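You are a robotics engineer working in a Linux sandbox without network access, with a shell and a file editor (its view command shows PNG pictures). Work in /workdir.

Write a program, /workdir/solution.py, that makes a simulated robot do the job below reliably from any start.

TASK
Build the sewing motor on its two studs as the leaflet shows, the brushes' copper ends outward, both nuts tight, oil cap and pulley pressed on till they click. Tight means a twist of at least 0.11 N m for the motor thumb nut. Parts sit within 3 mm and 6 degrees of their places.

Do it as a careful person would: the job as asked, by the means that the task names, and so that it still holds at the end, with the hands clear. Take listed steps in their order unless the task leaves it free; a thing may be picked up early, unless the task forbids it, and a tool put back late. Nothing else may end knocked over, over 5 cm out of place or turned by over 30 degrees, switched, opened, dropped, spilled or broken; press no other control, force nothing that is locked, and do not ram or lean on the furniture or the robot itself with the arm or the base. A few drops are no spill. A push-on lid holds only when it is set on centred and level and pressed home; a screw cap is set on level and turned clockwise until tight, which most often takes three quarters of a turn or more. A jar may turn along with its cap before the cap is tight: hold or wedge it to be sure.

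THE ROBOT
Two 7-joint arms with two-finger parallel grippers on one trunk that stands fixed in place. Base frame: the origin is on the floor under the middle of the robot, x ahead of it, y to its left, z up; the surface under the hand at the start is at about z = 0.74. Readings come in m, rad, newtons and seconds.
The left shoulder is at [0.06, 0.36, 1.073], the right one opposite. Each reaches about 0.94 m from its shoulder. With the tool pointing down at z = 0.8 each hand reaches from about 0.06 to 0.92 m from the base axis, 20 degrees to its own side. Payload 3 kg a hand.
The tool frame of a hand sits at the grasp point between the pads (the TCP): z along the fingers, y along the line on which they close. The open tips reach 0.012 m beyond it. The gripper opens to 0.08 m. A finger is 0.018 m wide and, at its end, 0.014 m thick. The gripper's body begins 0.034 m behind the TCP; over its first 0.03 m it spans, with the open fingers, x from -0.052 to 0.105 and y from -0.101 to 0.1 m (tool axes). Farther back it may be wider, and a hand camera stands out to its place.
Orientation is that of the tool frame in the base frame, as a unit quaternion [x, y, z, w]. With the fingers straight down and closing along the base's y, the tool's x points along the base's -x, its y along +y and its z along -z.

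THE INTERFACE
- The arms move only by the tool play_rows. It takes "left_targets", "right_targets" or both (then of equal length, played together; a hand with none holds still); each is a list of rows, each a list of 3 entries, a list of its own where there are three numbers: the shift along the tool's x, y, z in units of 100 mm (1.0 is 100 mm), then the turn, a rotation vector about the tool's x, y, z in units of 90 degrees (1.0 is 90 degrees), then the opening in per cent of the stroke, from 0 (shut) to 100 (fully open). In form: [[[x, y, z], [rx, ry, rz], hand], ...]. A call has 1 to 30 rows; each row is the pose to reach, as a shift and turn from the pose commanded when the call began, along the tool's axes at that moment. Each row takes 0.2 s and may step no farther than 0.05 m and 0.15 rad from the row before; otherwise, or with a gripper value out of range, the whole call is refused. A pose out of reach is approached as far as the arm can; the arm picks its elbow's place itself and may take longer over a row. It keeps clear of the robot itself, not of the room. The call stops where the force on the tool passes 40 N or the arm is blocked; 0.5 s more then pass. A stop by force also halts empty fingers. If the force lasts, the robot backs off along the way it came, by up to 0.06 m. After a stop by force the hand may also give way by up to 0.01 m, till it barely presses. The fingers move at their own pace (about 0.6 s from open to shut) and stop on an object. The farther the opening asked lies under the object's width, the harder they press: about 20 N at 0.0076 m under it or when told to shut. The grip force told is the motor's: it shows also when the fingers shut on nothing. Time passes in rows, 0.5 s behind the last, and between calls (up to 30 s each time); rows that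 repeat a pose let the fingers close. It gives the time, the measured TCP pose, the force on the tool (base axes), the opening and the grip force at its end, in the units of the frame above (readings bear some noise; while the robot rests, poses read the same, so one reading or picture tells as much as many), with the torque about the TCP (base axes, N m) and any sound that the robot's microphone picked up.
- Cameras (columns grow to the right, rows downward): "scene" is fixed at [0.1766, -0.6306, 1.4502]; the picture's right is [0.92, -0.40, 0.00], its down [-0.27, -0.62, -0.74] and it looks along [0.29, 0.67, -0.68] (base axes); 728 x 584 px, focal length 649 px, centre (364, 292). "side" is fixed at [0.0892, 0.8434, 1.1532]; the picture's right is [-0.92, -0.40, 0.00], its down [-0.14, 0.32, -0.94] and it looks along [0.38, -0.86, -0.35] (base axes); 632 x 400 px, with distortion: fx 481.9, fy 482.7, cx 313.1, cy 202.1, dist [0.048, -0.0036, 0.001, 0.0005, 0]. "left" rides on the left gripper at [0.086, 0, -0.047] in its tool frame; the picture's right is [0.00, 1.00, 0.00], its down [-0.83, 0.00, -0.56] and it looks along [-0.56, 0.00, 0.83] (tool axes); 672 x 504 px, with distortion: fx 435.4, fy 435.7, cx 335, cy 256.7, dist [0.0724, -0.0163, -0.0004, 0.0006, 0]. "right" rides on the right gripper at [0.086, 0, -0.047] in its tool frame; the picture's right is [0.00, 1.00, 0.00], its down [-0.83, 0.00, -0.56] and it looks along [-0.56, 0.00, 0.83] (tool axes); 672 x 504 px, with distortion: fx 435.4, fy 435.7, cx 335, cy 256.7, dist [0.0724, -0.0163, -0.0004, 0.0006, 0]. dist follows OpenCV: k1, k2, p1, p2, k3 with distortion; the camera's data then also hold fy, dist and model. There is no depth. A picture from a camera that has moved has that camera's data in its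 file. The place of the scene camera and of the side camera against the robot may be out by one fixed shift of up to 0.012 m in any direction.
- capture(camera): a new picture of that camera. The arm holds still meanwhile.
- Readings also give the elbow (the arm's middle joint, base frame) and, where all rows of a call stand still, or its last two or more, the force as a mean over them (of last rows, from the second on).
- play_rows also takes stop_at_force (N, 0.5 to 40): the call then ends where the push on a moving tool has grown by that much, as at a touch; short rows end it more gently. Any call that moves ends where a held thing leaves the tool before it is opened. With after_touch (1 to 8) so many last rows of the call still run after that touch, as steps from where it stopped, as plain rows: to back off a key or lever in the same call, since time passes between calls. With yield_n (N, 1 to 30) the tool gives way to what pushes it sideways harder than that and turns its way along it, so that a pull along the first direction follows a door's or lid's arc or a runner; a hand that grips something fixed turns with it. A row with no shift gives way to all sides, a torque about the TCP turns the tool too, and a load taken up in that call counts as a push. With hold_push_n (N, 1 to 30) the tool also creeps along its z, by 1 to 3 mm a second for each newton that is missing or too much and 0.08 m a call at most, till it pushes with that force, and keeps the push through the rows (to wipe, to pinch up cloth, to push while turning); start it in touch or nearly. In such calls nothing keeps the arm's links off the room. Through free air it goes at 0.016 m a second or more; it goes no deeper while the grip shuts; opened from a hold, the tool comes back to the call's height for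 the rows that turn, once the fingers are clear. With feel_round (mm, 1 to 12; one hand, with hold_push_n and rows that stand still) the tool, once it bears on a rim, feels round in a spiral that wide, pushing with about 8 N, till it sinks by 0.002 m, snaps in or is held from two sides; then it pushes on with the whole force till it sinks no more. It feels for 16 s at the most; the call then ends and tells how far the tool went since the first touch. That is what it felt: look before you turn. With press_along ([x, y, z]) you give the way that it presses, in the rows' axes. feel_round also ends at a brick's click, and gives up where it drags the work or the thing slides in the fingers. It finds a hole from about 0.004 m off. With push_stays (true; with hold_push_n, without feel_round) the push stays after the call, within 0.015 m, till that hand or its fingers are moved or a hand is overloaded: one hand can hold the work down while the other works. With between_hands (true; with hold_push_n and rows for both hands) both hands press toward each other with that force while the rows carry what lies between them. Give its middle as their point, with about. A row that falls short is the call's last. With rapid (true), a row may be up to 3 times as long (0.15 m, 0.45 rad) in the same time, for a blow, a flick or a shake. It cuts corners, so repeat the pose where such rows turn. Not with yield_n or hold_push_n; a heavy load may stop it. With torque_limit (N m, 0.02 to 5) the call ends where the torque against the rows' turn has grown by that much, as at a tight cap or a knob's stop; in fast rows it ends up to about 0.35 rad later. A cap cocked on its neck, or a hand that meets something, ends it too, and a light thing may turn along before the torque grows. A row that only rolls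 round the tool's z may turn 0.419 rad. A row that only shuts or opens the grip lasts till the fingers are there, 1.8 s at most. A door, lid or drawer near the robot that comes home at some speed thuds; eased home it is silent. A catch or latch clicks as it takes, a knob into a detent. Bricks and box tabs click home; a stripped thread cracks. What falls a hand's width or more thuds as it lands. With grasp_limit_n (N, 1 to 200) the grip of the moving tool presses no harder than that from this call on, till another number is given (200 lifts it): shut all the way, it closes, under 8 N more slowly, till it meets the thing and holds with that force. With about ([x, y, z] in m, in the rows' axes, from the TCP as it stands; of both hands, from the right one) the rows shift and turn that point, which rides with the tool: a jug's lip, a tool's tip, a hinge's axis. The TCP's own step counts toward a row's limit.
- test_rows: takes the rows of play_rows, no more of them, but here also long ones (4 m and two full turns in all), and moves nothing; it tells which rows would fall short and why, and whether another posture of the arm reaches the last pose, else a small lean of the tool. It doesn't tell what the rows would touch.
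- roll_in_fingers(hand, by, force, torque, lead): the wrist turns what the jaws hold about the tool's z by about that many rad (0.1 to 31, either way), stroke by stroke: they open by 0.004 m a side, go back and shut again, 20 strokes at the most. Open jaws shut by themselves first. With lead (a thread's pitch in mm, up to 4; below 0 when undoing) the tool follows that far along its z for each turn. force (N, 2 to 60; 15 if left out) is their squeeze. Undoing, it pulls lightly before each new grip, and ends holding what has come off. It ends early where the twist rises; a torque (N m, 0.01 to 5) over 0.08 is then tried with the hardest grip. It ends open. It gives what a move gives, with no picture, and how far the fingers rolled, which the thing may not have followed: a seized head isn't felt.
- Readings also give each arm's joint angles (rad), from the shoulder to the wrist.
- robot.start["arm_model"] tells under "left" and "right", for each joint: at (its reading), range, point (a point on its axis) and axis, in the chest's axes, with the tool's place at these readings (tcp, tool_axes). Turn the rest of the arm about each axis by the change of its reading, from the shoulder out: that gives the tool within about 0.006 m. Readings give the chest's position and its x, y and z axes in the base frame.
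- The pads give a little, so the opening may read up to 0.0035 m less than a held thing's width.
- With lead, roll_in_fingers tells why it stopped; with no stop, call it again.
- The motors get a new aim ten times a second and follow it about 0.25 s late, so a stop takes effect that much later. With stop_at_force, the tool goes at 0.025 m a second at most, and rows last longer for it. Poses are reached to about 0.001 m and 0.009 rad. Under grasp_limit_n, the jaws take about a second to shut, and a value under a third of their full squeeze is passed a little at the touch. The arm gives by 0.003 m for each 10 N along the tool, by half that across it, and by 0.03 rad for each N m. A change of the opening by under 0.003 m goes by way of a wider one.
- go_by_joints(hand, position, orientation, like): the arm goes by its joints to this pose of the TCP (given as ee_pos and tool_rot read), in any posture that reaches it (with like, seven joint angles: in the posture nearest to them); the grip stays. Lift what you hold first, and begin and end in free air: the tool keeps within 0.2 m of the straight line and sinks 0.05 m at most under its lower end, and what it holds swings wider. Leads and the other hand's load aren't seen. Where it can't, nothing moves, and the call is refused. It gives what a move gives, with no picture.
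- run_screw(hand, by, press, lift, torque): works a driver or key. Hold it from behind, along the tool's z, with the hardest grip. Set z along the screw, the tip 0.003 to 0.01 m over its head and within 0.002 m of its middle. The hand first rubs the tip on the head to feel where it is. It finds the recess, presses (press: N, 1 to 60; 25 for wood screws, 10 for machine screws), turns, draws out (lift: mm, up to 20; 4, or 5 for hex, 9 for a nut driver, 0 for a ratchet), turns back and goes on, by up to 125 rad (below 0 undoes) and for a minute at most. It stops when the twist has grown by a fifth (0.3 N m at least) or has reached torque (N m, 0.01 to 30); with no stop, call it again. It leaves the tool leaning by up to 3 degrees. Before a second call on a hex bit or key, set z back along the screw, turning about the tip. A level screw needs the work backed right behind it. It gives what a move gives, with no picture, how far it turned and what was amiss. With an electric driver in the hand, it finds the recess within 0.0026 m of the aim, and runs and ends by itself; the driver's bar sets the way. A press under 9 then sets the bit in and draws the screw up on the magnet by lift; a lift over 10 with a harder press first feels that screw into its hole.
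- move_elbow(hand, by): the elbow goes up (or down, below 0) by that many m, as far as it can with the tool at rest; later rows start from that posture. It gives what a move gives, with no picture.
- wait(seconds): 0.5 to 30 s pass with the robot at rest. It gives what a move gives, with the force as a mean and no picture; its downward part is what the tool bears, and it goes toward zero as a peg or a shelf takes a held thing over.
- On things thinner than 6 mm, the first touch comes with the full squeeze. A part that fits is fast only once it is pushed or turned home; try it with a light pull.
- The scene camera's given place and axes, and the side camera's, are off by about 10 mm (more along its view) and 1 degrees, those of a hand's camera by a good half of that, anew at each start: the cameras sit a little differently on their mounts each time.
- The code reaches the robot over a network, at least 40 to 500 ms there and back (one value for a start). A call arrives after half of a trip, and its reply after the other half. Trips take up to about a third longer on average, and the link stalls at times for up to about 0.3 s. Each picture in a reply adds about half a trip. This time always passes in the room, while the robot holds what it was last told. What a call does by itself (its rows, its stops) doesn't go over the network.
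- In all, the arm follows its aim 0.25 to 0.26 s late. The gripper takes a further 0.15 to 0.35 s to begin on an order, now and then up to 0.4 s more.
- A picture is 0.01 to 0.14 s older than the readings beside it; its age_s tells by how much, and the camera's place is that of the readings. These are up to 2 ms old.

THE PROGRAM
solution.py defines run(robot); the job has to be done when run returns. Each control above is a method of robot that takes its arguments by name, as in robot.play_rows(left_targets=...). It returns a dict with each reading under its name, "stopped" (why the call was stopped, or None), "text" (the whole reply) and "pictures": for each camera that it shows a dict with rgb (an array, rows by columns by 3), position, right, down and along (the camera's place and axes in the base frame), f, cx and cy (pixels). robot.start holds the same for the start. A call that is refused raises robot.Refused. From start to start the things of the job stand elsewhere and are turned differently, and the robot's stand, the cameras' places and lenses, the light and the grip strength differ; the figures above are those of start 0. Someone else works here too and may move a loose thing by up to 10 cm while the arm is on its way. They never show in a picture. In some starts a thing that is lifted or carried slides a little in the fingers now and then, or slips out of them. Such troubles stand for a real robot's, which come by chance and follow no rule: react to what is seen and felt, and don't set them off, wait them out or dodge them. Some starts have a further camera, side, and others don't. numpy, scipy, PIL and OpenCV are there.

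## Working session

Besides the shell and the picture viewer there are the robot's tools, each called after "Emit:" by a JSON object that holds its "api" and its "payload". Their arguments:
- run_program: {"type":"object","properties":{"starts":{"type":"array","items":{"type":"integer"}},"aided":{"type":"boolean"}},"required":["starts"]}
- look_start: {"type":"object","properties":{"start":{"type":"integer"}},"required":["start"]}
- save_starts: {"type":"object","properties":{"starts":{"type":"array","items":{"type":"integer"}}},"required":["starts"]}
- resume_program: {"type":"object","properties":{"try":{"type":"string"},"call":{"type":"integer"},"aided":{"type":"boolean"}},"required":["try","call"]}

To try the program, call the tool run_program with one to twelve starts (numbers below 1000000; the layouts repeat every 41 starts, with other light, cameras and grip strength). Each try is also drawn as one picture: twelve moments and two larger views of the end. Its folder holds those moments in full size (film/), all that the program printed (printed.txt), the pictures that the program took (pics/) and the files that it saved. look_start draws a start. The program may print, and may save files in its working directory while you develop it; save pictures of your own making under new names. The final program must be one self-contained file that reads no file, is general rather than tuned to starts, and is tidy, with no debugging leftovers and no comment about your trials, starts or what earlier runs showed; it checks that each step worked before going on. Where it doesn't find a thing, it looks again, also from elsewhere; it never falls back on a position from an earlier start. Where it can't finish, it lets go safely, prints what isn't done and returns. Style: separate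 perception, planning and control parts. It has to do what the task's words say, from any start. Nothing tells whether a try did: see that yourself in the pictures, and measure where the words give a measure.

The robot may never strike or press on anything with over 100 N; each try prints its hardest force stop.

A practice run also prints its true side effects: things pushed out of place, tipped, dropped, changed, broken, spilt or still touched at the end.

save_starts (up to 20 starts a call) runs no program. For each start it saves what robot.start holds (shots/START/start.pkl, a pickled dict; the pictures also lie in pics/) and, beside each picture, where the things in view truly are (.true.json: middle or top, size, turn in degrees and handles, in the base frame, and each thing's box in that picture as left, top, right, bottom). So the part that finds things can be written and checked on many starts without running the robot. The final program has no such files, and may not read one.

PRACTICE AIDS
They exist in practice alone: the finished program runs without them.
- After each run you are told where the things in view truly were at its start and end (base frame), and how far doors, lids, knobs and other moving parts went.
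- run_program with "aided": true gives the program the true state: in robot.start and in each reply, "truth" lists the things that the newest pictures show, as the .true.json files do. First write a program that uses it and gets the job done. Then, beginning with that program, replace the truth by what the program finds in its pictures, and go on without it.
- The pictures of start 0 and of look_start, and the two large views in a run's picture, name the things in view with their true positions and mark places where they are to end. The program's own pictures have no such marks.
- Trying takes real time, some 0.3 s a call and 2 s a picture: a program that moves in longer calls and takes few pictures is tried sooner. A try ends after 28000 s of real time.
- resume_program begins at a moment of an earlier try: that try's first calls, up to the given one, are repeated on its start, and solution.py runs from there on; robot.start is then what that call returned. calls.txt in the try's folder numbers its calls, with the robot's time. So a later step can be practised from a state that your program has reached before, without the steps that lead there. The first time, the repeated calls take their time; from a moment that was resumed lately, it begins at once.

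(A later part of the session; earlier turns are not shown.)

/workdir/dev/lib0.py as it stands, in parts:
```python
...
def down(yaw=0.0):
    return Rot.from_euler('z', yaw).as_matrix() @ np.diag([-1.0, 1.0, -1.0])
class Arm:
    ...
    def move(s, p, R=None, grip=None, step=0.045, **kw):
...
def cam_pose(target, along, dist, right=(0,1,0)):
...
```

Emit:
{"api": "run_program", "payload": {"starts": [0], "aided": true}}

```text
start 0: the program ran to its end; ended at 28 s after 16 calls; force stops 0; side effects: none; picture: runs/003_start0/film.png
truly, at the start (base frame, m): lower end shield middle [0.434, 0.063, 0.825], turned 60.0 degrees; bearing bush middle [0.33, 0.176, 0.759], turned 177.0 degrees; felt oil wick middle [0.38, 0.226, 0.761], turned -90.0 degrees; bearing bush middle [0.493, -0.333, 0.759], turned 28.0 degrees; felt oil wick middle [0.38, -0.146, 0.761], turned -90.0 degrees; brush plate middle [0.414, 0.423, 0.76], turned -178.0 degrees; carbon brush middle [0.574, 0.054, 0.758], turned -53.0 degrees; carbon brush middle [0.587, 0.289, 0.758], turned 24.0 degrees; field stack middle [0.341, 0.341, 0.776], turned 170.0 degrees; armature middle [0.467, 0.315, 0.769], turned 1.0 degrees; cooling fan middle [0.46, -0.085, 0.762], turned -90.0 degrees; thrust washer middle [0.46, -0.155, 0.763], turned -90.0 degrees; upper end shield middle [0.309, -0.237, 0.761], turned 90.0 degrees; stud sleeve middle [0.38, -0.21, 0.761], turned -90.0 degrees; stud sleeve middle [0.38, -0.27, 0.761], turned -90.0 degrees; oil cap middle [0.323, -0.142, 0.757], turned -38.0 degrees
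truly, at the end (base frame, m): lower end shield middle [0.434, 0.063, 0.825], turned 60.0 degrees; bearing bush middle [0.33, 0.176, 0.759], turned 177.0 degrees; felt oil wick middle [0.38, 0.226, 0.761], turned -90.0 degrees; bearing bush middle [0.493, -0.333, 0.759], turned 28.0 degrees; felt oil wick middle [0.38, -0.146, 0.761], turned -90.0 degrees; brush plate middle [0.414, 0.423, 0.76], turned -178.0 degrees; carbon brush middle [0.574, 0.054, 0.758], turned -53.0 degrees; carbon brush middle [0.587, 0.289, 0.758], turned 24.0 degrees; field stack middle [0.341, 0.341, 0.776], turned 170.0 degrees; armature middle [0.467, 0.315, 0.769], turned 1.0 degrees; cooling fan middle [0.46, -0.085, 0.762], turned -90.0 degrees; thrust washer middle [0.46, -0.155, 0.763], turned -90.0 degrees; upper end shield middle [0.309, -0.237, 0.761], turned 90.0 degrees; stud sleeve middle [0.38, -0.21, 0.761], turned -90.0 degrees; stud sleeve middle [0.38, -0.27, 0.761], turned -90.0 degrees; oil cap middle [0.323, -0.142, 0.757], turned -38.0 degrees
/workdir/runs/003_start0 True 2
clock: 2.0
left_ee_pos: [0.4497, 0.3002, 1.0793]
left_tool_rot: [0.0, 1.0, -0.001, 0.001]
left_force: [-0.2, 0.2, 0.6]
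left_wrist_torque: [-0.01, 0.01, -0.01]
left_width: 0.0799
left_grasp_force: 0.0
left_joint angles: [0.117, -0.478, 0.033, 2.532, 0.017, 1.086, 0.138]
left_elbow: [-0.0073, 0.3699, 1.3931]
right_ee_pos: [0.5645, -0.2931, 1.0932]
right_tool_rot: [0.0, 1.0, 0.0, 0.0]
right_force: [-0.6, -0.2, 0.6]
right_wrist_torque: [0.0, -0.02, 0.01]
right_width: 0.0801
right_grasp_force: 0.0
right_joint angles: [0.077, -0.131, 0.052, 2.162, 0.007, 1.11, 0.126]
right_elbow: [0.1007, -0.3514, 1.3974]
left joints allow a turn about the tool's z of: [4.712, -2.793]
chest position: [-0.0001, 0.0001, 1.0729]
chest axes: [[1.0, 0.0002, 0.0001], [-0.0002, 1.0, 0.0], [-0.0001, 0.0, 1.0]]
dict_keys(['stopped', 'text', 'clock', 'left_ee_pos', 'left_tool_rot', 'left_force', 'left_wrist_torque', 'left_width', 'left_grasp_force', 'left_joint angles', 'left_elbow', 'right_ee_pos', 'right_tool_rot', 'right_force', 'right_wrist_torque', 'right_width', 'right_grasp_force', 'right_joint angles', 'right_elbow', "left joints allow a turn about the tool's z of", 'chest position', 'chest axes', 'truth', 'pictures']) [] 1.5507173538208008
None [ 0.00036649  0.0008     -0.00105139]
2.2118711471557617
None [-0.00013351 -0.002       0.00050861]
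1.9678316116333008
None [-0.00103351  0.0022      0.00134861]
2.1661620140075684
None [ 0.00066649 -0.002      -0.00049139]
1.8062963485717773
taken
None [ 0.00046649 -0.0006     -0.00085139]
None [-0.00033351  0.0007     -0.00199139]
```

```bash
cd /workdir; ls runs/003_start0 runs/003_start0/pics; cat runs/003_start0/calls.txt | cut -c1-200 | head; python3 -c "
from PIL import Image
import glob
f=sorted(glob.glob('runs/003_start0/pics/*.png'))
f=[x for x in f if '000_' not in x]
print(f)
ims=[Image.open(x).rotate(180) for x in f]
W=Image.new('RGB',(672*3,504*2))
for k,i in enumerate(ims): W.paste(i,((k//2)*672,(k%2)*504))
W.save('/tmp/m.png')
"
```

```text
runs/003_start0:
calls.txt
film
film.png
pics
printed.txt
solution.py

runs/003_start0/pics:
000_left.json
000_left.png
000_right.json
000_right.png
000_scene.json
000_scene.png
000_side.json
000_side.png
005_left.json
005_left.png
007_left.json
007_left.png
010_left.json
010_left.png
012_left.json
012_left.png
016_right.json
016_right.png
018_right.json
018_right.png
1 2.0 s play_rows
2 3.6 s play_rows
3 6.7 s play_rows
4 7.1 s capture
5 9.6 s play_rows
6 10.0 s capture
7 12.8 s play_rows
8 13.2 s capture
9 15.7 s play_rows
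10 16.1 s capture
['runs/003_start0/pics/005_left.png', 'runs/003_start0/pics/007_left.png', 'runs/003_start0/pics/010_left.png', 'runs/003_start0/pics/012_left.png', 'runs/003_start0/pics/016_right.png', 'runs/003_start0/pics/018_right.png']
```

View /tmp/m.png

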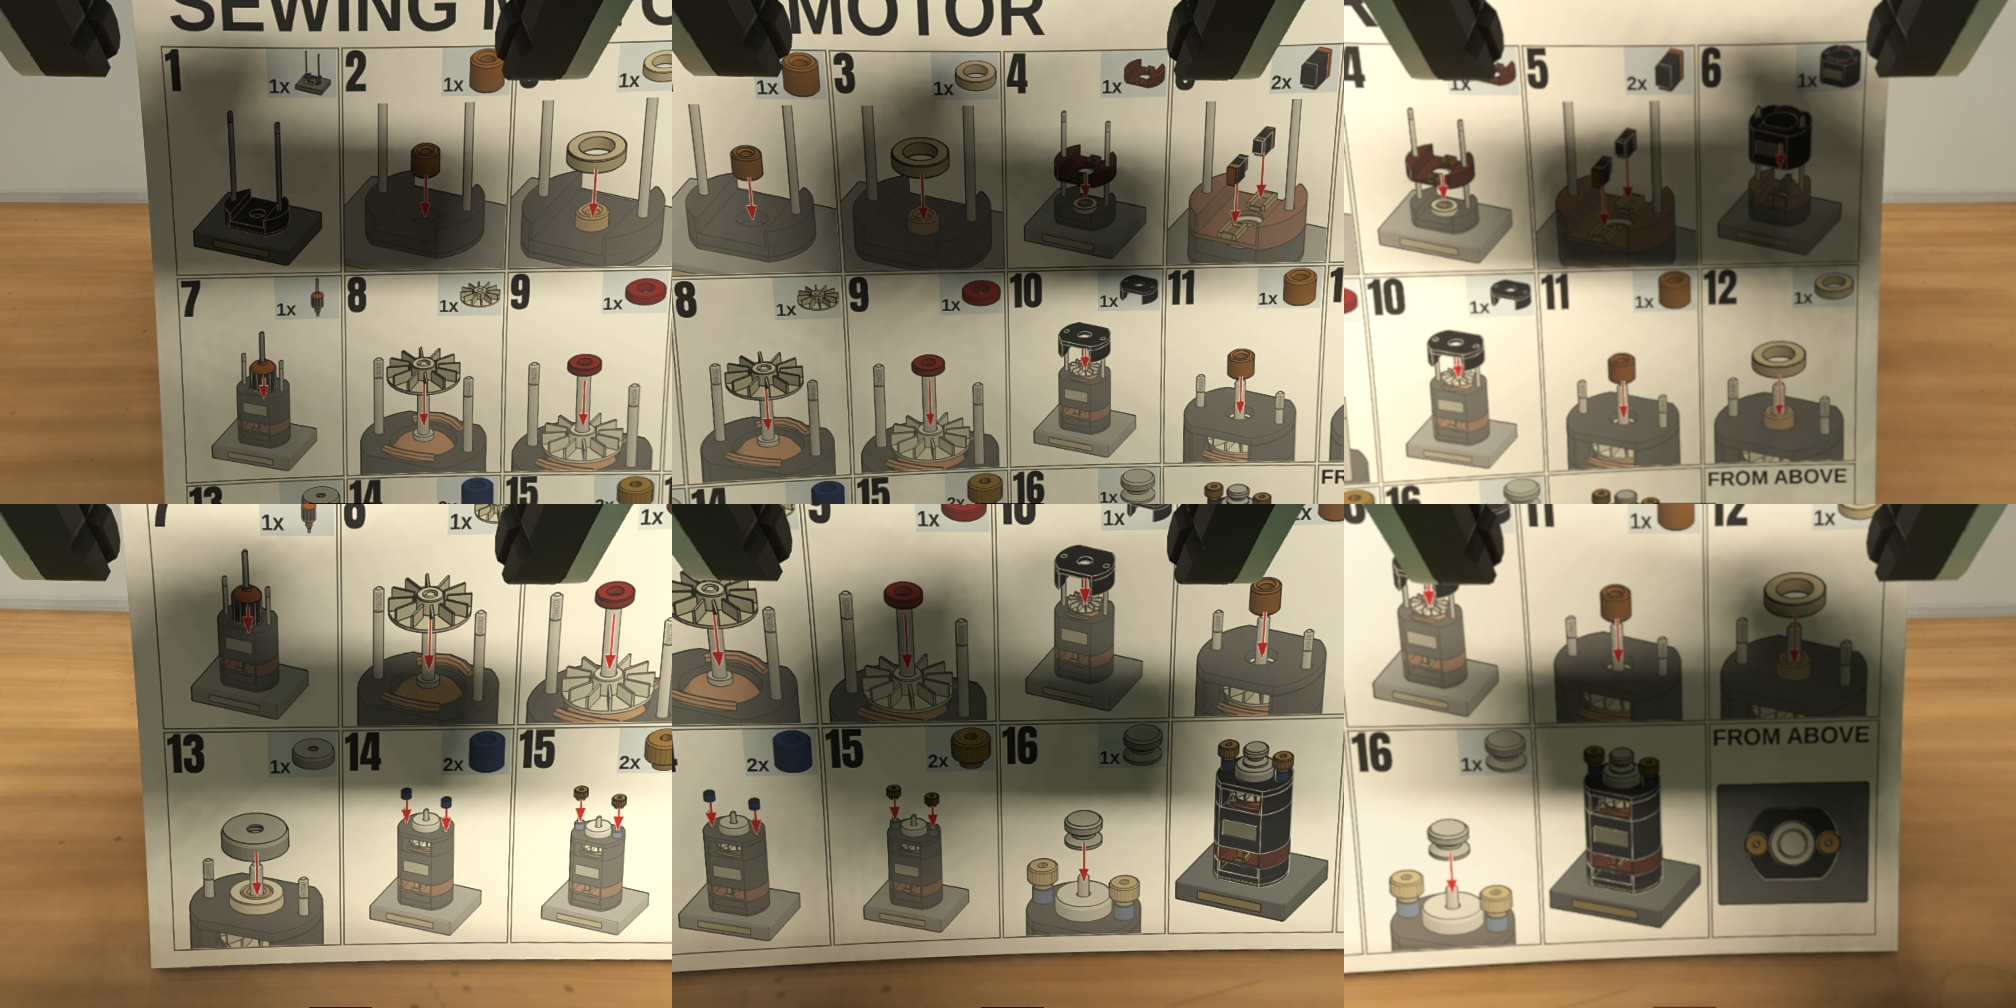

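```bash
cd /workdir; cat > dev/head.py <<'E'
import sys; sys.path.insert(0,'/workdir/dev')
from lib0 import *
E
cat dev/head.py > solution.py; cat >> solution.py <<'E'
def pix(pic,u,v,z):
    d=np.array(pic['along'])+np.array(pic['right'])*(u-pic['cx'])/pic['f']+np.array(pic['down'])*(v-pic['cy'])/pic['f']
    p=np.array(pic['position']); return p+d*(z-p[2])/d[2]
def run(robot):
    L=Arm(robot,'left'); R=Arm(robot,'right')
    sc=robot.start['pictures']['scene']
    ex={n:pix(sc,u,v,0.76) for n,u,v in [('pulley',463,411),('nut1',455,448),('nut2',465,540),('disc',336,215),('fan',399,368),('bush',517,509)]}
    print(ex)
    out={}
    def look(A,name,t,along,dist,right=(0,1,0)):
        p,Q=cam_pose(t,along,dist,right)
        r=A.move(p,Q); r=robot.capture(camera=A.name); out[name]=r['pictures'][A.name]; out[name]['tcp']=(r[A.name+'_ee_pos'],r[A.name+'_tool_rot'])
        print(name,np.round(A.p-p,4),[t['name'] for t in r['truth']])
    R.move([0.45,-0.35,1.08])
    L.move([0.45,0.3,1.08])
    ob=[0.56,0,-0.83]; top=[0.05,0,-1]
    for n,t in [('plate',[0.414,0.423,0.76]),('field',[0.341,0.341,0.79]),('arm',[0.467,0.315,0.77]),('wick',[0.38,0.226,0.76]),('bush',[0.33,0.176,0.76]),('brush',[0.587,0.289,0.758])]:
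        look(L,n+'_o',t,ob,0.135)
        if n in('plate','field','arm'): 
            look(L,n+'_t',t,top,0.15)
    L.move([0.45,0.3,1.0],down())
    look(L,'base_t',[0.434,0.063,0.78],top,0.25)
    look(L,'base_o',[0.434,0.063,0.86],ob,0.2)
    L.move([0.45,0.35,1.05],down())
    for n,t in [('fan',[0.46,-0.085,0.762]),('washer',[0.46,-0.155,0.763]),('pulley',ex['pulley']),('nut1',ex['nut1']),('sleeve',[0.38,-0.21,0.761]),('cap',[0.323,-0.142,0.757]),('shield',[0.309,-0.237,0.77])]:
        look(R,n+'_o',t,ob,0.135)
    look(R,'shield_t',[0.309,-0.237,0.77],top,0.15)
    R.move([0.45,-0.35,1.08],down())
    pickle.dump(out,open('looks.pkl','wb'))
E
cat > dev/mont.py <<'E'
import numpy as np, cv2
def mont(ims,cols,path='/tmp/m.png',labels=None,scale=1.0):
    ims=[cv2.resize(i,None,fx=scale,fy=scale,interpolation=cv2.INTER_AREA if scale<1 else cv2.INTER_CUBIC) if scale!=1 else i.copy() for i in ims]
    h=max(i.shape[0] for i in ims); w=max(i.shape[1] for i in ims)
    rows=(len(ims)+cols-1)//cols
    W=np.zeros((rows*h,cols*w,3),np.uint8)
    for k,i in enumerate(ims):
        i=np.ascontiguousarray(i if i.ndim==3 else np.dstack([i]*3))
        if labels: cv2.putText(i,str(labels[k]),(4,14),0,0.45,(255,255,0),1,cv2.LINE_AA)
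        W[(k//cols)*h:(k//cols)*h+i.shape[0],(k%cols)*w:(k%cols)*w+i.shape[1]]=i
    cv2.imwrite(path,W[...,::-1])
E
```

```text
(no output)
```

Emit:
{"api": "run_program", "payload": {"starts": [0], "aided": true}}

```text
start 0: the program crashed; ended at 8 s after 4 calls; force stops 0; side effects: none; picture: runs/004_start0/film.png
truly, at the start (base frame, m): lower end shield middle [0.434, 0.063, 0.825], turned 60.0 degrees; bearing bush middle [0.33, 0.176, 0.759], turned 177.0 degrees; felt oil wick middle [0.38, 0.226, 0.761], turned -90.0 degrees; bearing bush middle [0.493, -0.333, 0.759], turned 28.0 degrees; felt oil wick middle [0.38, -0.146, 0.761], turned -90.0 degrees; brush plate middle [0.414, 0.423, 0.76], turned -178.0 degrees; carbon brush middle [0.574, 0.054, 0.758], turned -53.0 degrees; carbon brush middle [0.587, 0.289, 0.758], turned 24.0 degrees; field stack middle [0.341, 0.341, 0.776], turned 170.0 degrees; armature middle [0.467, 0.315, 0.769], turned 1.0 degrees; cooling fan middle [0.46, -0.085, 0.762], turned -90.0 degrees; thrust washer middle [0.46, -0.155, 0.763], turned -90.0 degrees; upper end shield middle [0.309, -0.237, 0.761], turned 90.0 degrees; stud sleeve middle [0.38, -0.21, 0.761], turned -90.0 degrees; stud sleeve middle [0.38, -0.27, 0.761], turned -90.0 degrees; oil cap middle [0.323, -0.142, 0.757], turned -38.0 degrees
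truly, at the end (base frame, m): lower end shield middle [0.434, 0.063, 0.825], turned 60.0 degrees; bearing bush middle [0.33, 0.176, 0.759], turned 177.0 degrees; felt oil wick middle [0.38, 0.226, 0.761], turned -90.0 degrees; bearing bush middle [0.493, -0.333, 0.759], turned 28.0 degrees; felt oil wick middle [0.38, -0.146, 0.761], turned -90.0 degrees; brush plate middle [0.414, 0.423, 0.76], turned -178.0 degrees; carbon brush middle [0.574, 0.054, 0.758], turned -53.0 degrees; carbon brush middle [0.587, 0.289, 0.758], turned 24.0 degrees; field stack middle [0.341, 0.341, 0.776], turned 170.0 degrees; armature middle [0.467, 0.315, 0.769], turned 1.0 degrees; cooling fan middle [0.46, -0.085, 0.762], turned -90.0 degrees; thrust washer middle [0.46, -0.155, 0.763], turned -90.0 degrees; upper end shield middle [0.309, -0.237, 0.761], turned 90.0 degrees; stud sleeve middle [0.38, -0.21, 0.761], turned -90.0 degrees; stud sleeve middle [0.38, -0.27, 0.761], turned -90.0 degrees; oil cap middle [0.323, -0.142, 0.757], turned -38.0 degrees
{'pulley': array([ 0.50330332, -0.20575366,  0.76      ]), 'nut1': array([ 0.46566247, -0.25122072,  0.76      ]), 'nut2': array([ 0.41674619, -0.36028155,  0.76      ]), 'disc': array([0.51217501, 0.2649726 , 0.76      ]), 'fan': array([ 0.45867448, -0.1058231 ,  0.76      ]), 'bush': array([ 0.49044085, -0.35177833,  0.76      ])}
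Traceback (most recent call last):
  File "solution.py", line 20, in run
    look(L,n+'_o',t,ob,0.135)
    ~~~~^^^^^^^^^^^^^^^^^^^^^
  File "solution.py", line 14, in look
    r=A.move(p,Q); r=robot.capture(camera=A.name); out[name]=r['pictures'][A.name]; out[name]['tcp']=(r[A.name+'_ee_pos'],r[A.name+'_tool_rot'])
                                                                                                      ~^^^^^^^^^^^^^^^^^^
KeyError: 'left_ee_pos'
```

```bash
cd /workdir; sed -i "s/out\[name\]\['tcp'\]=(r\[A.name+'_ee_pos'\],r\[A.name+'_tool_rot'\])/out[name]['tcp']=(A.p,A.R); print(r.keys()) if len(out)==1 else 0/; s/ex={n:pix(sc,u,v,0.76) /ex={n:pix(sc,u,v,0.76)+[0.002,0.02,0] /" solution.py
```

```text
(no output)
```

Emit:
{"api": "run_program", "payload": {"starts": [0], "aided": true}}

```text
start 0: the program ran to its end; ended at 59 s after 43 calls; force stops 0; side effects: none; picture: runs/005_start0/film.png
truly, at the start (base frame, m): lower end shield middle [0.434, 0.063, 0.825], turned 60.0 degrees; bearing bush middle [0.33, 0.176, 0.759], turned 177.0 degrees; felt oil wick middle [0.38, 0.226, 0.761], turned -90.0 degrees; bearing bush middle [0.493, -0.333, 0.759], turned 28.0 degrees; felt oil wick middle [0.38, -0.146, 0.761], turned -90.0 degrees; brush plate middle [0.414, 0.423, 0.76], turned -178.0 degrees; carbon brush middle [0.574, 0.054, 0.758], turned -53.0 degrees; carbon brush middle [0.587, 0.289, 0.758], turned 24.0 degrees; field stack middle [0.341, 0.341, 0.776], turned 170.0 degrees; armature middle [0.467, 0.315, 0.769], turned 1.0 degrees; cooling fan middle [0.46, -0.085, 0.762], turned -90.0 degrees; thrust washer middle [0.46, -0.155, 0.763], turned -90.0 degrees; upper end shield middle [0.309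, -0.237, 0.761], turned 90.0 degrees; stud sleeve middle [0.38, -0.21, 0.761], turned -90.0 degrees; stud sleeve middle [0.38, -0.27, 0.761], turned -90.0 degrees; oil cap middle [0.323, -0.142, 0.757], turned -38.0 degrees
truly, at the end (base frame, m): lower end shield middle [0.434, 0.063, 0.825], turned 60.0 degrees; bearing bush middle [0.33, 0.176, 0.759], turned 177.0 degrees; felt oil wick middle [0.38, 0.226, 0.761], turned -90.0 degrees; bearing bush middle [0.493, -0.333, 0.759], turned 28.0 degrees; felt oil wick middle [0.38, -0.146, 0.761], turned -90.0 degrees; brush plate middle [0.414, 0.423, 0.76], turned -178.0 degrees; carbon brush middle [0.574, 0.054, 0.758], turned -53.0 degrees; carbon brush middle [0.587, 0.289, 0.758], turned 24.0 degrees; field stack middle [0.341, 0.341, 0.776], turned 170.0 degrees; armature middle [0.467, 0.315, 0.769], turned 1.0 degrees; cooling fan middle [0.46, -0.085, 0.762], turned -90.0 degrees; thrust washer middle [0.46, -0.155, 0.763], turned -90.0 degrees; upper end shield middle [0.309, -0.237, 0.761], turned 90.0 degrees; stud sleeve middle [0.38, -0.21, 0.761], turned -90.0 degrees; stud sleeve middle [0.38, -0.27, 0.761], turned -90.0 degrees; oil cap middle [0.323, -0.142, 0.757], turned -38.0 degrees
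bearing bush', 'felt oil wick', 'brush plate', 'carbon brush', 'carbon brush', 'field stack', 'armature', 'cooling fan', 'thrust washer', 'upper end shield', 'stud sleeve', 'stud sleeve', 'oil cap']
fan_o [-0.0022 -0.0013 -0.0028] ['lower end shield', 'bearing bush', 'felt oil wick', 'bearing bush', 'felt oil wick', 'brush plate', 'carbon brush', 'carbon brush', 'field stack', 'armature', 'cooling fan', 'thrust washer', 'upper end shield', 'stud sleeve', 'stud sleeve', 'oil cap']
washer_o [ 0.0005  0.0001 -0.0001] ['lower end shield', 'bearing bush', 'felt oil wick', 'bearing bush', 'felt oil wick', 'brush plate', 'carbon brush', 'carbon brush', 'field stack', 'armature', 'cooling fan', 'thrust washer', 'upper end shield', 'stud sleeve', 'stud sleeve', 'oil cap']
pulley_o [0.0004 0.001  0.0011] ['lower end shield', 'bearing bush', 'felt oil wick', 'bearing bush', 'felt oil wick', 'brush plate', 'carbon brush', 'carbon brush', 'field stack', 'armature', 'cooling fan', 'thrust washer', 'upper end shield', 'stud sleeve', 'stud sleeve', 'oil cap']
nut1_o [ 0.0002 -0.0006  0.    ] ['lower end shield', 'bearing bush', 'felt oil wick', 'bearing bush', 'felt oil wick', 'brush plate', 'carbon brush', 'carbon brush', 'field stack', 'armature', 'cooling fan', 'thrust washer', 'upper end shield', 'stud sleeve', 'stud sleeve', 'oil cap']
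sleeve_o [-0.0002  0.0003 -0.0002] ['lower end shield', 'bearing bush', 'felt oil wick', 'bearing bush', 'felt oil wick', 'brush plate', 'carbon brush', 'carbon brush', 'field stack', 'armature', 'cooling fan', 'thrust washer', 'upper end shield', 'stud sleeve', 'stud sleeve', 'oil cap']
cap_o [-0.0005  0.0005  0.0009] ['lower end shield', 'bearing bush', 'felt oil wick', 'bearing bush', 'felt oil wick', 'brush plate', 'carbon brush', 'carbon brush', 'field stack', 'armature', 'cooling fan', 'thrust washer', 'upper end shield', 'stud sleeve', 'stud sleeve', 'oil cap']
shield_o [ 0.0004  0.     -0.0011] ['lower end shield', 'bearing bush', 'felt oil wick', 'bearing bush', 'felt oil wick', 'brush plate', 'carbon brush', 'carbon brush', 'field stack', 'armature', 'cooling fan', 'thrust washer', 'upper end shield', 'stud sleeve', 'stud sleeve', 'oil cap']
shield_t [ 0.0005  0.0008 -0.0001] ['lower end shield', 'bearing bush', 'felt oil wick', 'bearing bush', 'felt oil wick', 'brush plate', 'carbon brush', 'carbon brush', 'field stack', 'armature', 'cooling fan', 'thrust washer', 'upper end shield', 'stud sleeve', 'stud sleeve', 'oil cap']
```

```bash
cd /workdir; head -c 500 runs/005_start0/printed.txt | tail -c 200; python3 -c "
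import sys; sys.path.insert(0,'dev')
from mont import *; import pickle
o=pickle.load(open('runs/005_start0/looks.pkl','rb'))
k=['plate_o','plate_t','field_o','field_t','arm_o','arm_t']
mont([o[n]['rgb'][::-1,::-1][90:440,110:560] for n in k],3,'/tmp/m.png',k,1.4)
k=['wick_o','bush_o','brush_o','fan_o','washer_o','pulley_o','nut1_o','sleeve_o','cap_o']
mont([o[n]['rgb'][::-1,::-1][170:330,250:420] for n in k],5,'/tmp/m2.png',k,2.2)
k=['base_t','base_o','shield_o','shield_t']
mont([o[n]['rgb'][::-1,::-1] for n in k],2,'/tmp/m3.png',k,1.2)
"
```

```text
44085, -0.33177833,  0.76      ])}
dict_keys(['stopped', 'text', 'taken', 'truth', 'pictures'])
plate_o [-0.0007  0.0013 -0.0004] ['lower end shield', 'bearing bush', 'felt oil wick', 'bearing bush', 
```

View /tmp/m.png

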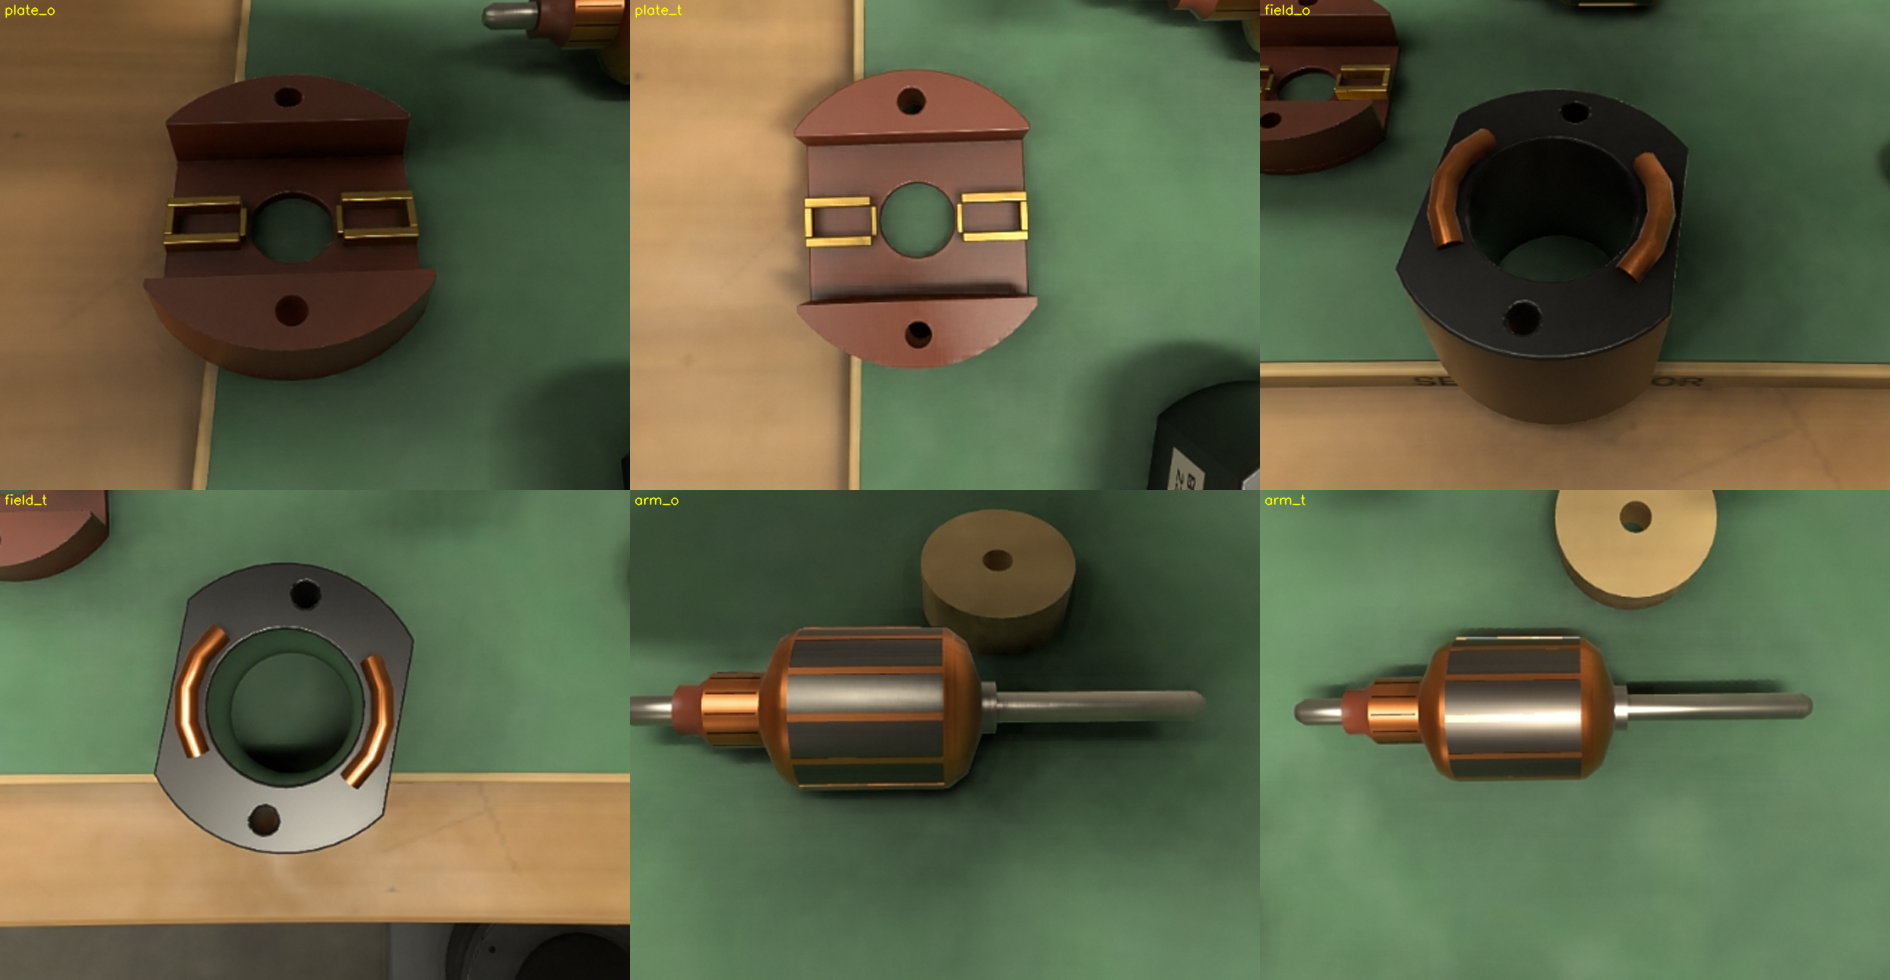

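View /tmp/m2.png

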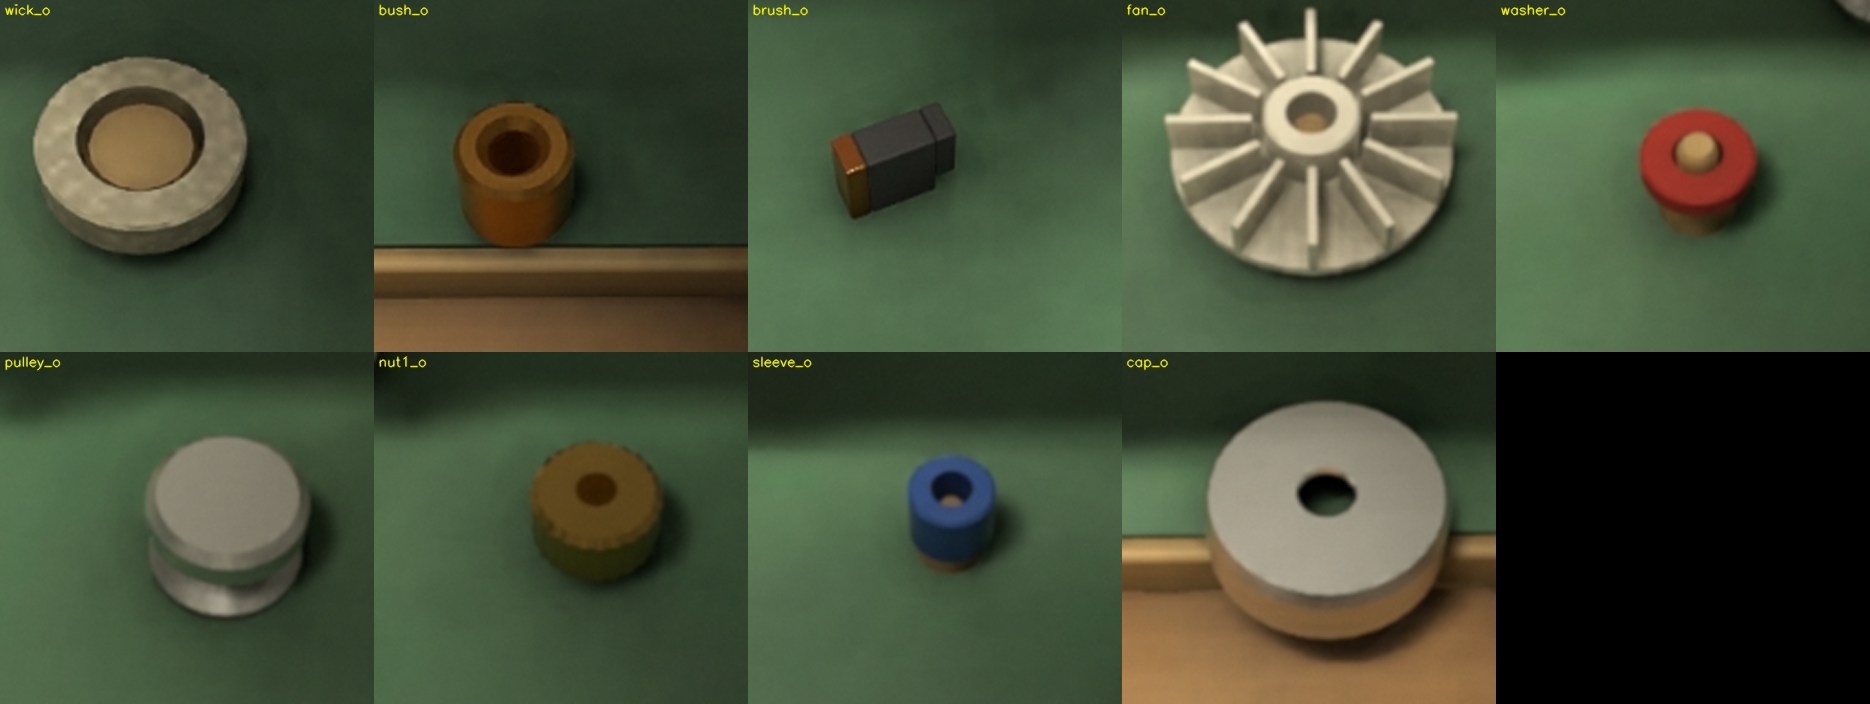

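View /tmp/m3.png

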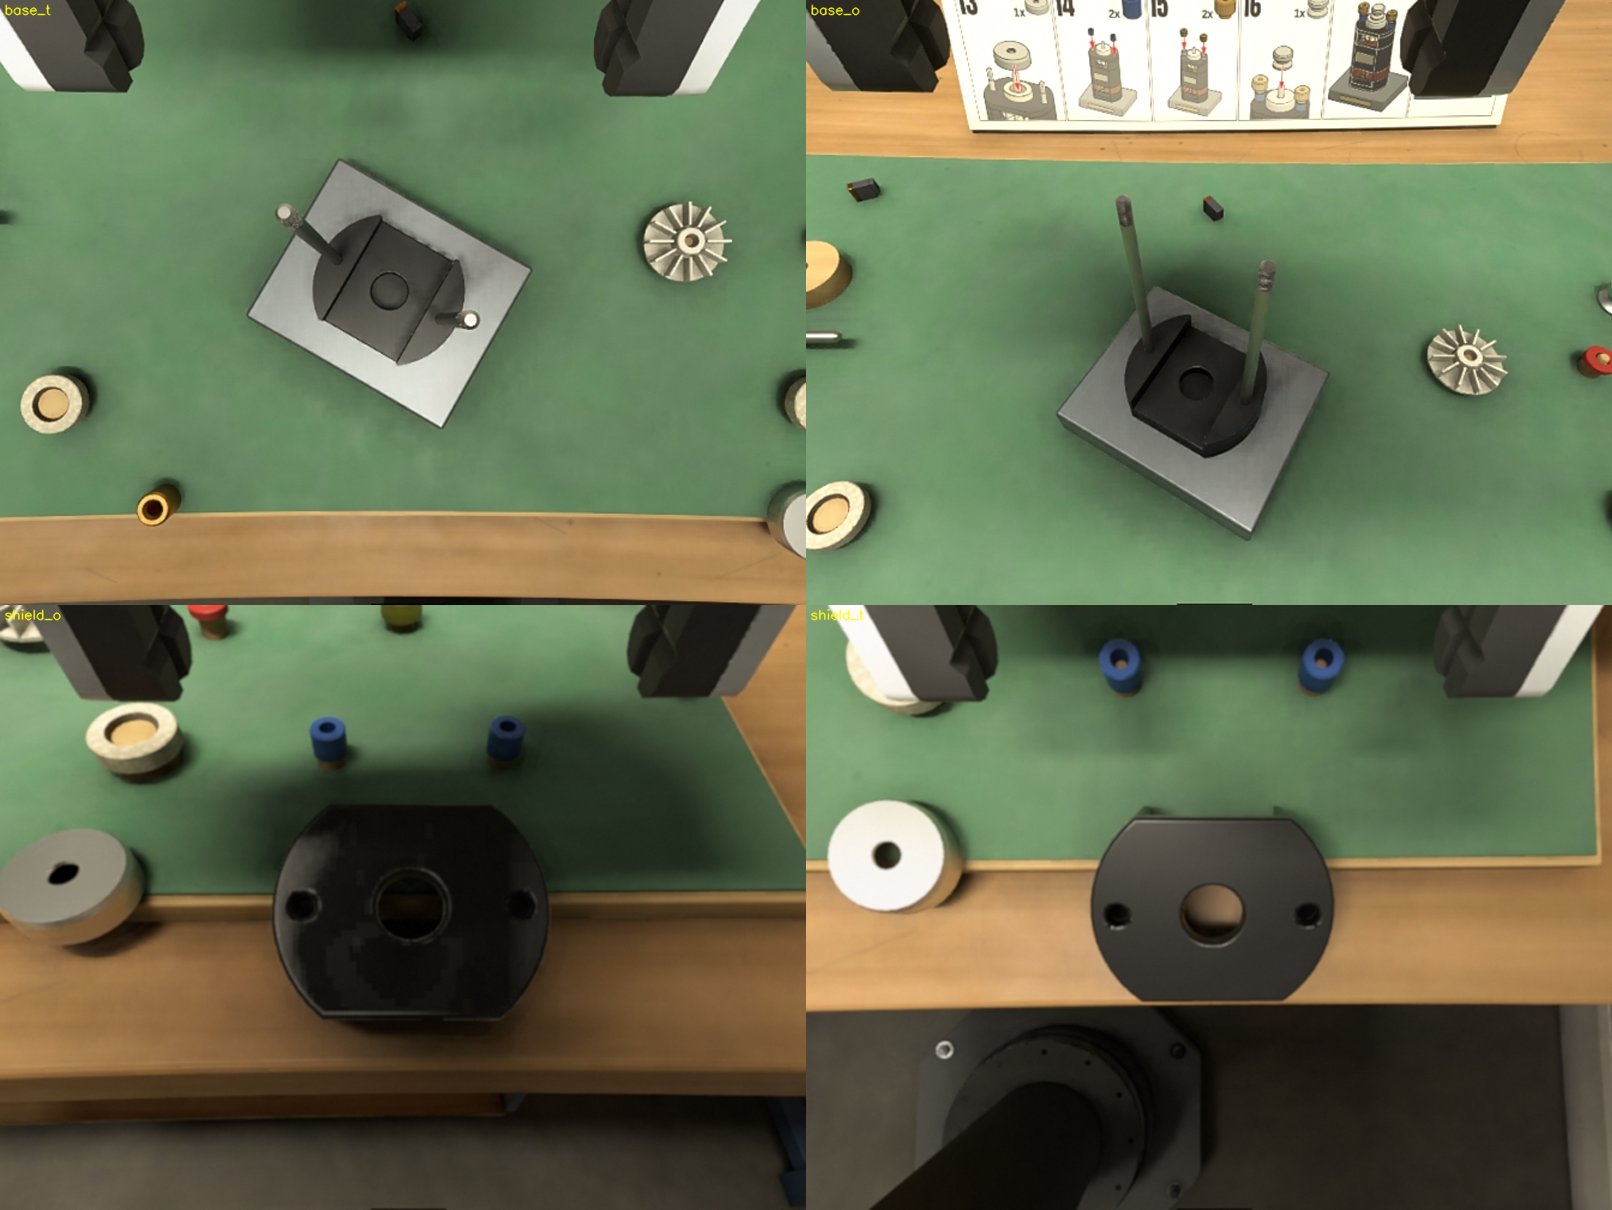

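```bash
cd /workdir; cat dev/head.py > solution.py; cat >> solution.py <<'E'
def run(robot):
    L=Arm(robot,'left'); R=Arm(robot,'right')
    out={}
    def look(A,name,t,along,dist,right=(0,1,0)):
        p,Q=cam_pose(t,along,dist,right)
        r=A.move(p,Q); r=A.move(p,Q); r=robot.capture(camera=A.name); out[name]=r['pictures'][A.name]; out[name]['L']=(L.p,L.R); out[name]['R']=(R.p,R.R)
        print(name,np.round(A.p-p,4), np.round(Rot.from_matrix(A.R.T@Q).magnitude(),3))
    R.move([0.45,-0.35,1.08])
    L.move([0.40,0.12,1.05],down(0),grip=30)
    t=np.array([0.38,0.12,1.09])
    look(R,'hand_side',t,[0,1,-0.05],0.32,(-1,0,0))
    L.move([0.40,0.10,1.05],down(np.pi/2))
    t=np.array([0.40,0.10,1.08])
    look(R,'hand_front',t,[0,1,-0.05],0.32,(-1,0,0))
    t=np.array([0.40,0.10,1.06])
    L.move([0.40,0.10,1.05],down(-np.pi/2))
    look(R,'finger_front',t,[0,1,-0.05],0.16,(-1,0,0))
    R.move([0.45,-0.3,1.08],down())
    L.move([0.45,0.35,1.08],down())
    b=np.array([0.434,0.063,0.80])
    a=np.radians(150)
    d=np.array([-np.cos(a),-np.sin(a),0])
    look(L,'base_f',b,d+[0,0,-0.6],0.2,np.cross(d+[0,0,-0.6],[0,0,-1]))
    L.move(L.p+[0,0,0.1])
    look(L,'base_tip',b+[0,0,0.09],d+[0,0,-0.4],0.12,np.cross(d+[0,0,-0.6],[0,0,-1]))
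    L.move([0.45,0.35,1.08],down())
    pickle.dump(out,open('looks.pkl','wb'))
E
```

```text
(no output)
```

Emit:
{"api": "run_program", "payload": {"starts": [0]}}

```text
start 0: the program ran to its end; ended at 44 s after 23 calls; force stops 0; side effects: none; picture: runs/006_start0/film.png
truly, at the start (base frame, m): lower end shield middle [0.434, 0.063, 0.825], turned 60.0 degrees; bearing bush middle [0.33, 0.176, 0.759], turned 177.0 degrees; felt oil wick middle [0.38, 0.226, 0.761], turned -90.0 degrees; bearing bush middle [0.493, -0.333, 0.759], turned 28.0 degrees; felt oil wick middle [0.38, -0.146, 0.761], turned -90.0 degrees; brush plate middle [0.414, 0.423, 0.76], turned -178.0 degrees; carbon brush middle [0.574, 0.054, 0.758], turned -53.0 degrees; carbon brush middle [0.587, 0.289, 0.758], turned 24.0 degrees; field stack middle [0.341, 0.341, 0.776], turned 170.0 degrees; armature middle [0.467, 0.315, 0.769], turned 1.0 degrees; cooling fan middle [0.46, -0.085, 0.762], turned -90.0 degrees; thrust washer middle [0.46, -0.155, 0.763], turned -90.0 degrees; upper end shield middle [0.309, -0.237, 0.761], turned 90.0 degrees; stud sleeve middle [0.38, -0.21, 0.761], turned -90.0 degrees; stud sleeve middle [0.38, -0.27, 0.761], turned -90.0 degrees; oil cap middle [0.323, -0.142, 0.757], turned -38.0 degrees
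truly, at the end (base frame, m): lower end shield middle [0.434, 0.063, 0.825], turned 60.0 degrees; bearing bush middle [0.33, 0.176, 0.759], turned 177.0 degrees; felt oil wick middle [0.38, 0.226, 0.761], turned -90.0 degrees; bearing bush middle [0.493, -0.333, 0.759], turned 28.0 degrees; felt oil wick middle [0.38, -0.146, 0.761], turned -90.0 degrees; brush plate middle [0.414, 0.423, 0.76], turned -178.0 degrees; carbon brush middle [0.574, 0.054, 0.758], turned -53.0 degrees; carbon brush middle [0.587, 0.289, 0.758], turned 24.0 degrees; field stack middle [0.341, 0.341, 0.776], turned 170.0 degrees; armature middle [0.467, 0.315, 0.769], turned 1.0 degrees; cooling fan middle [0.46, -0.085, 0.762], turned -90.0 degrees; thrust washer middle [0.46, -0.155, 0.763], turned -90.0 degrees; upper end shield middle [0.309, -0.237, 0.761], turned 90.0 degrees; stud sleeve middle [0.38, -0.21, 0.761], turned -90.0 degrees; stud sleeve middle [0.38, -0.27, 0.761], turned -90.0 degrees; oil cap middle [0.323, -0.142, 0.757], turned -38.0 degrees
hand_side [ 0.0005  0.0001 -0.0003] 0.005
hand_front [0.     0.0002 0.0002] 0.005
finger_front [ 0.0003 -0.      0.0002] 0.002
base_f [0.0002 0.0008 0.0005] 0.004
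base_tip [-0.0002  0.0007 -0.0001] 0.006
```

```bash
cd /workdir; python3 -c "
import sys,glob; sys.path.insert(0,'dev')
from mont import *; import pickle
o=pickle.load(open(sorted(glob.glob('runs/*/looks.pkl'))[-1],'rb'))
k=list(o)
mont([o[n]['rgb'][::-1,::-1] for n in k],3,'/tmp/m.png',k,1.0)
"
```

```text
(no output)
```

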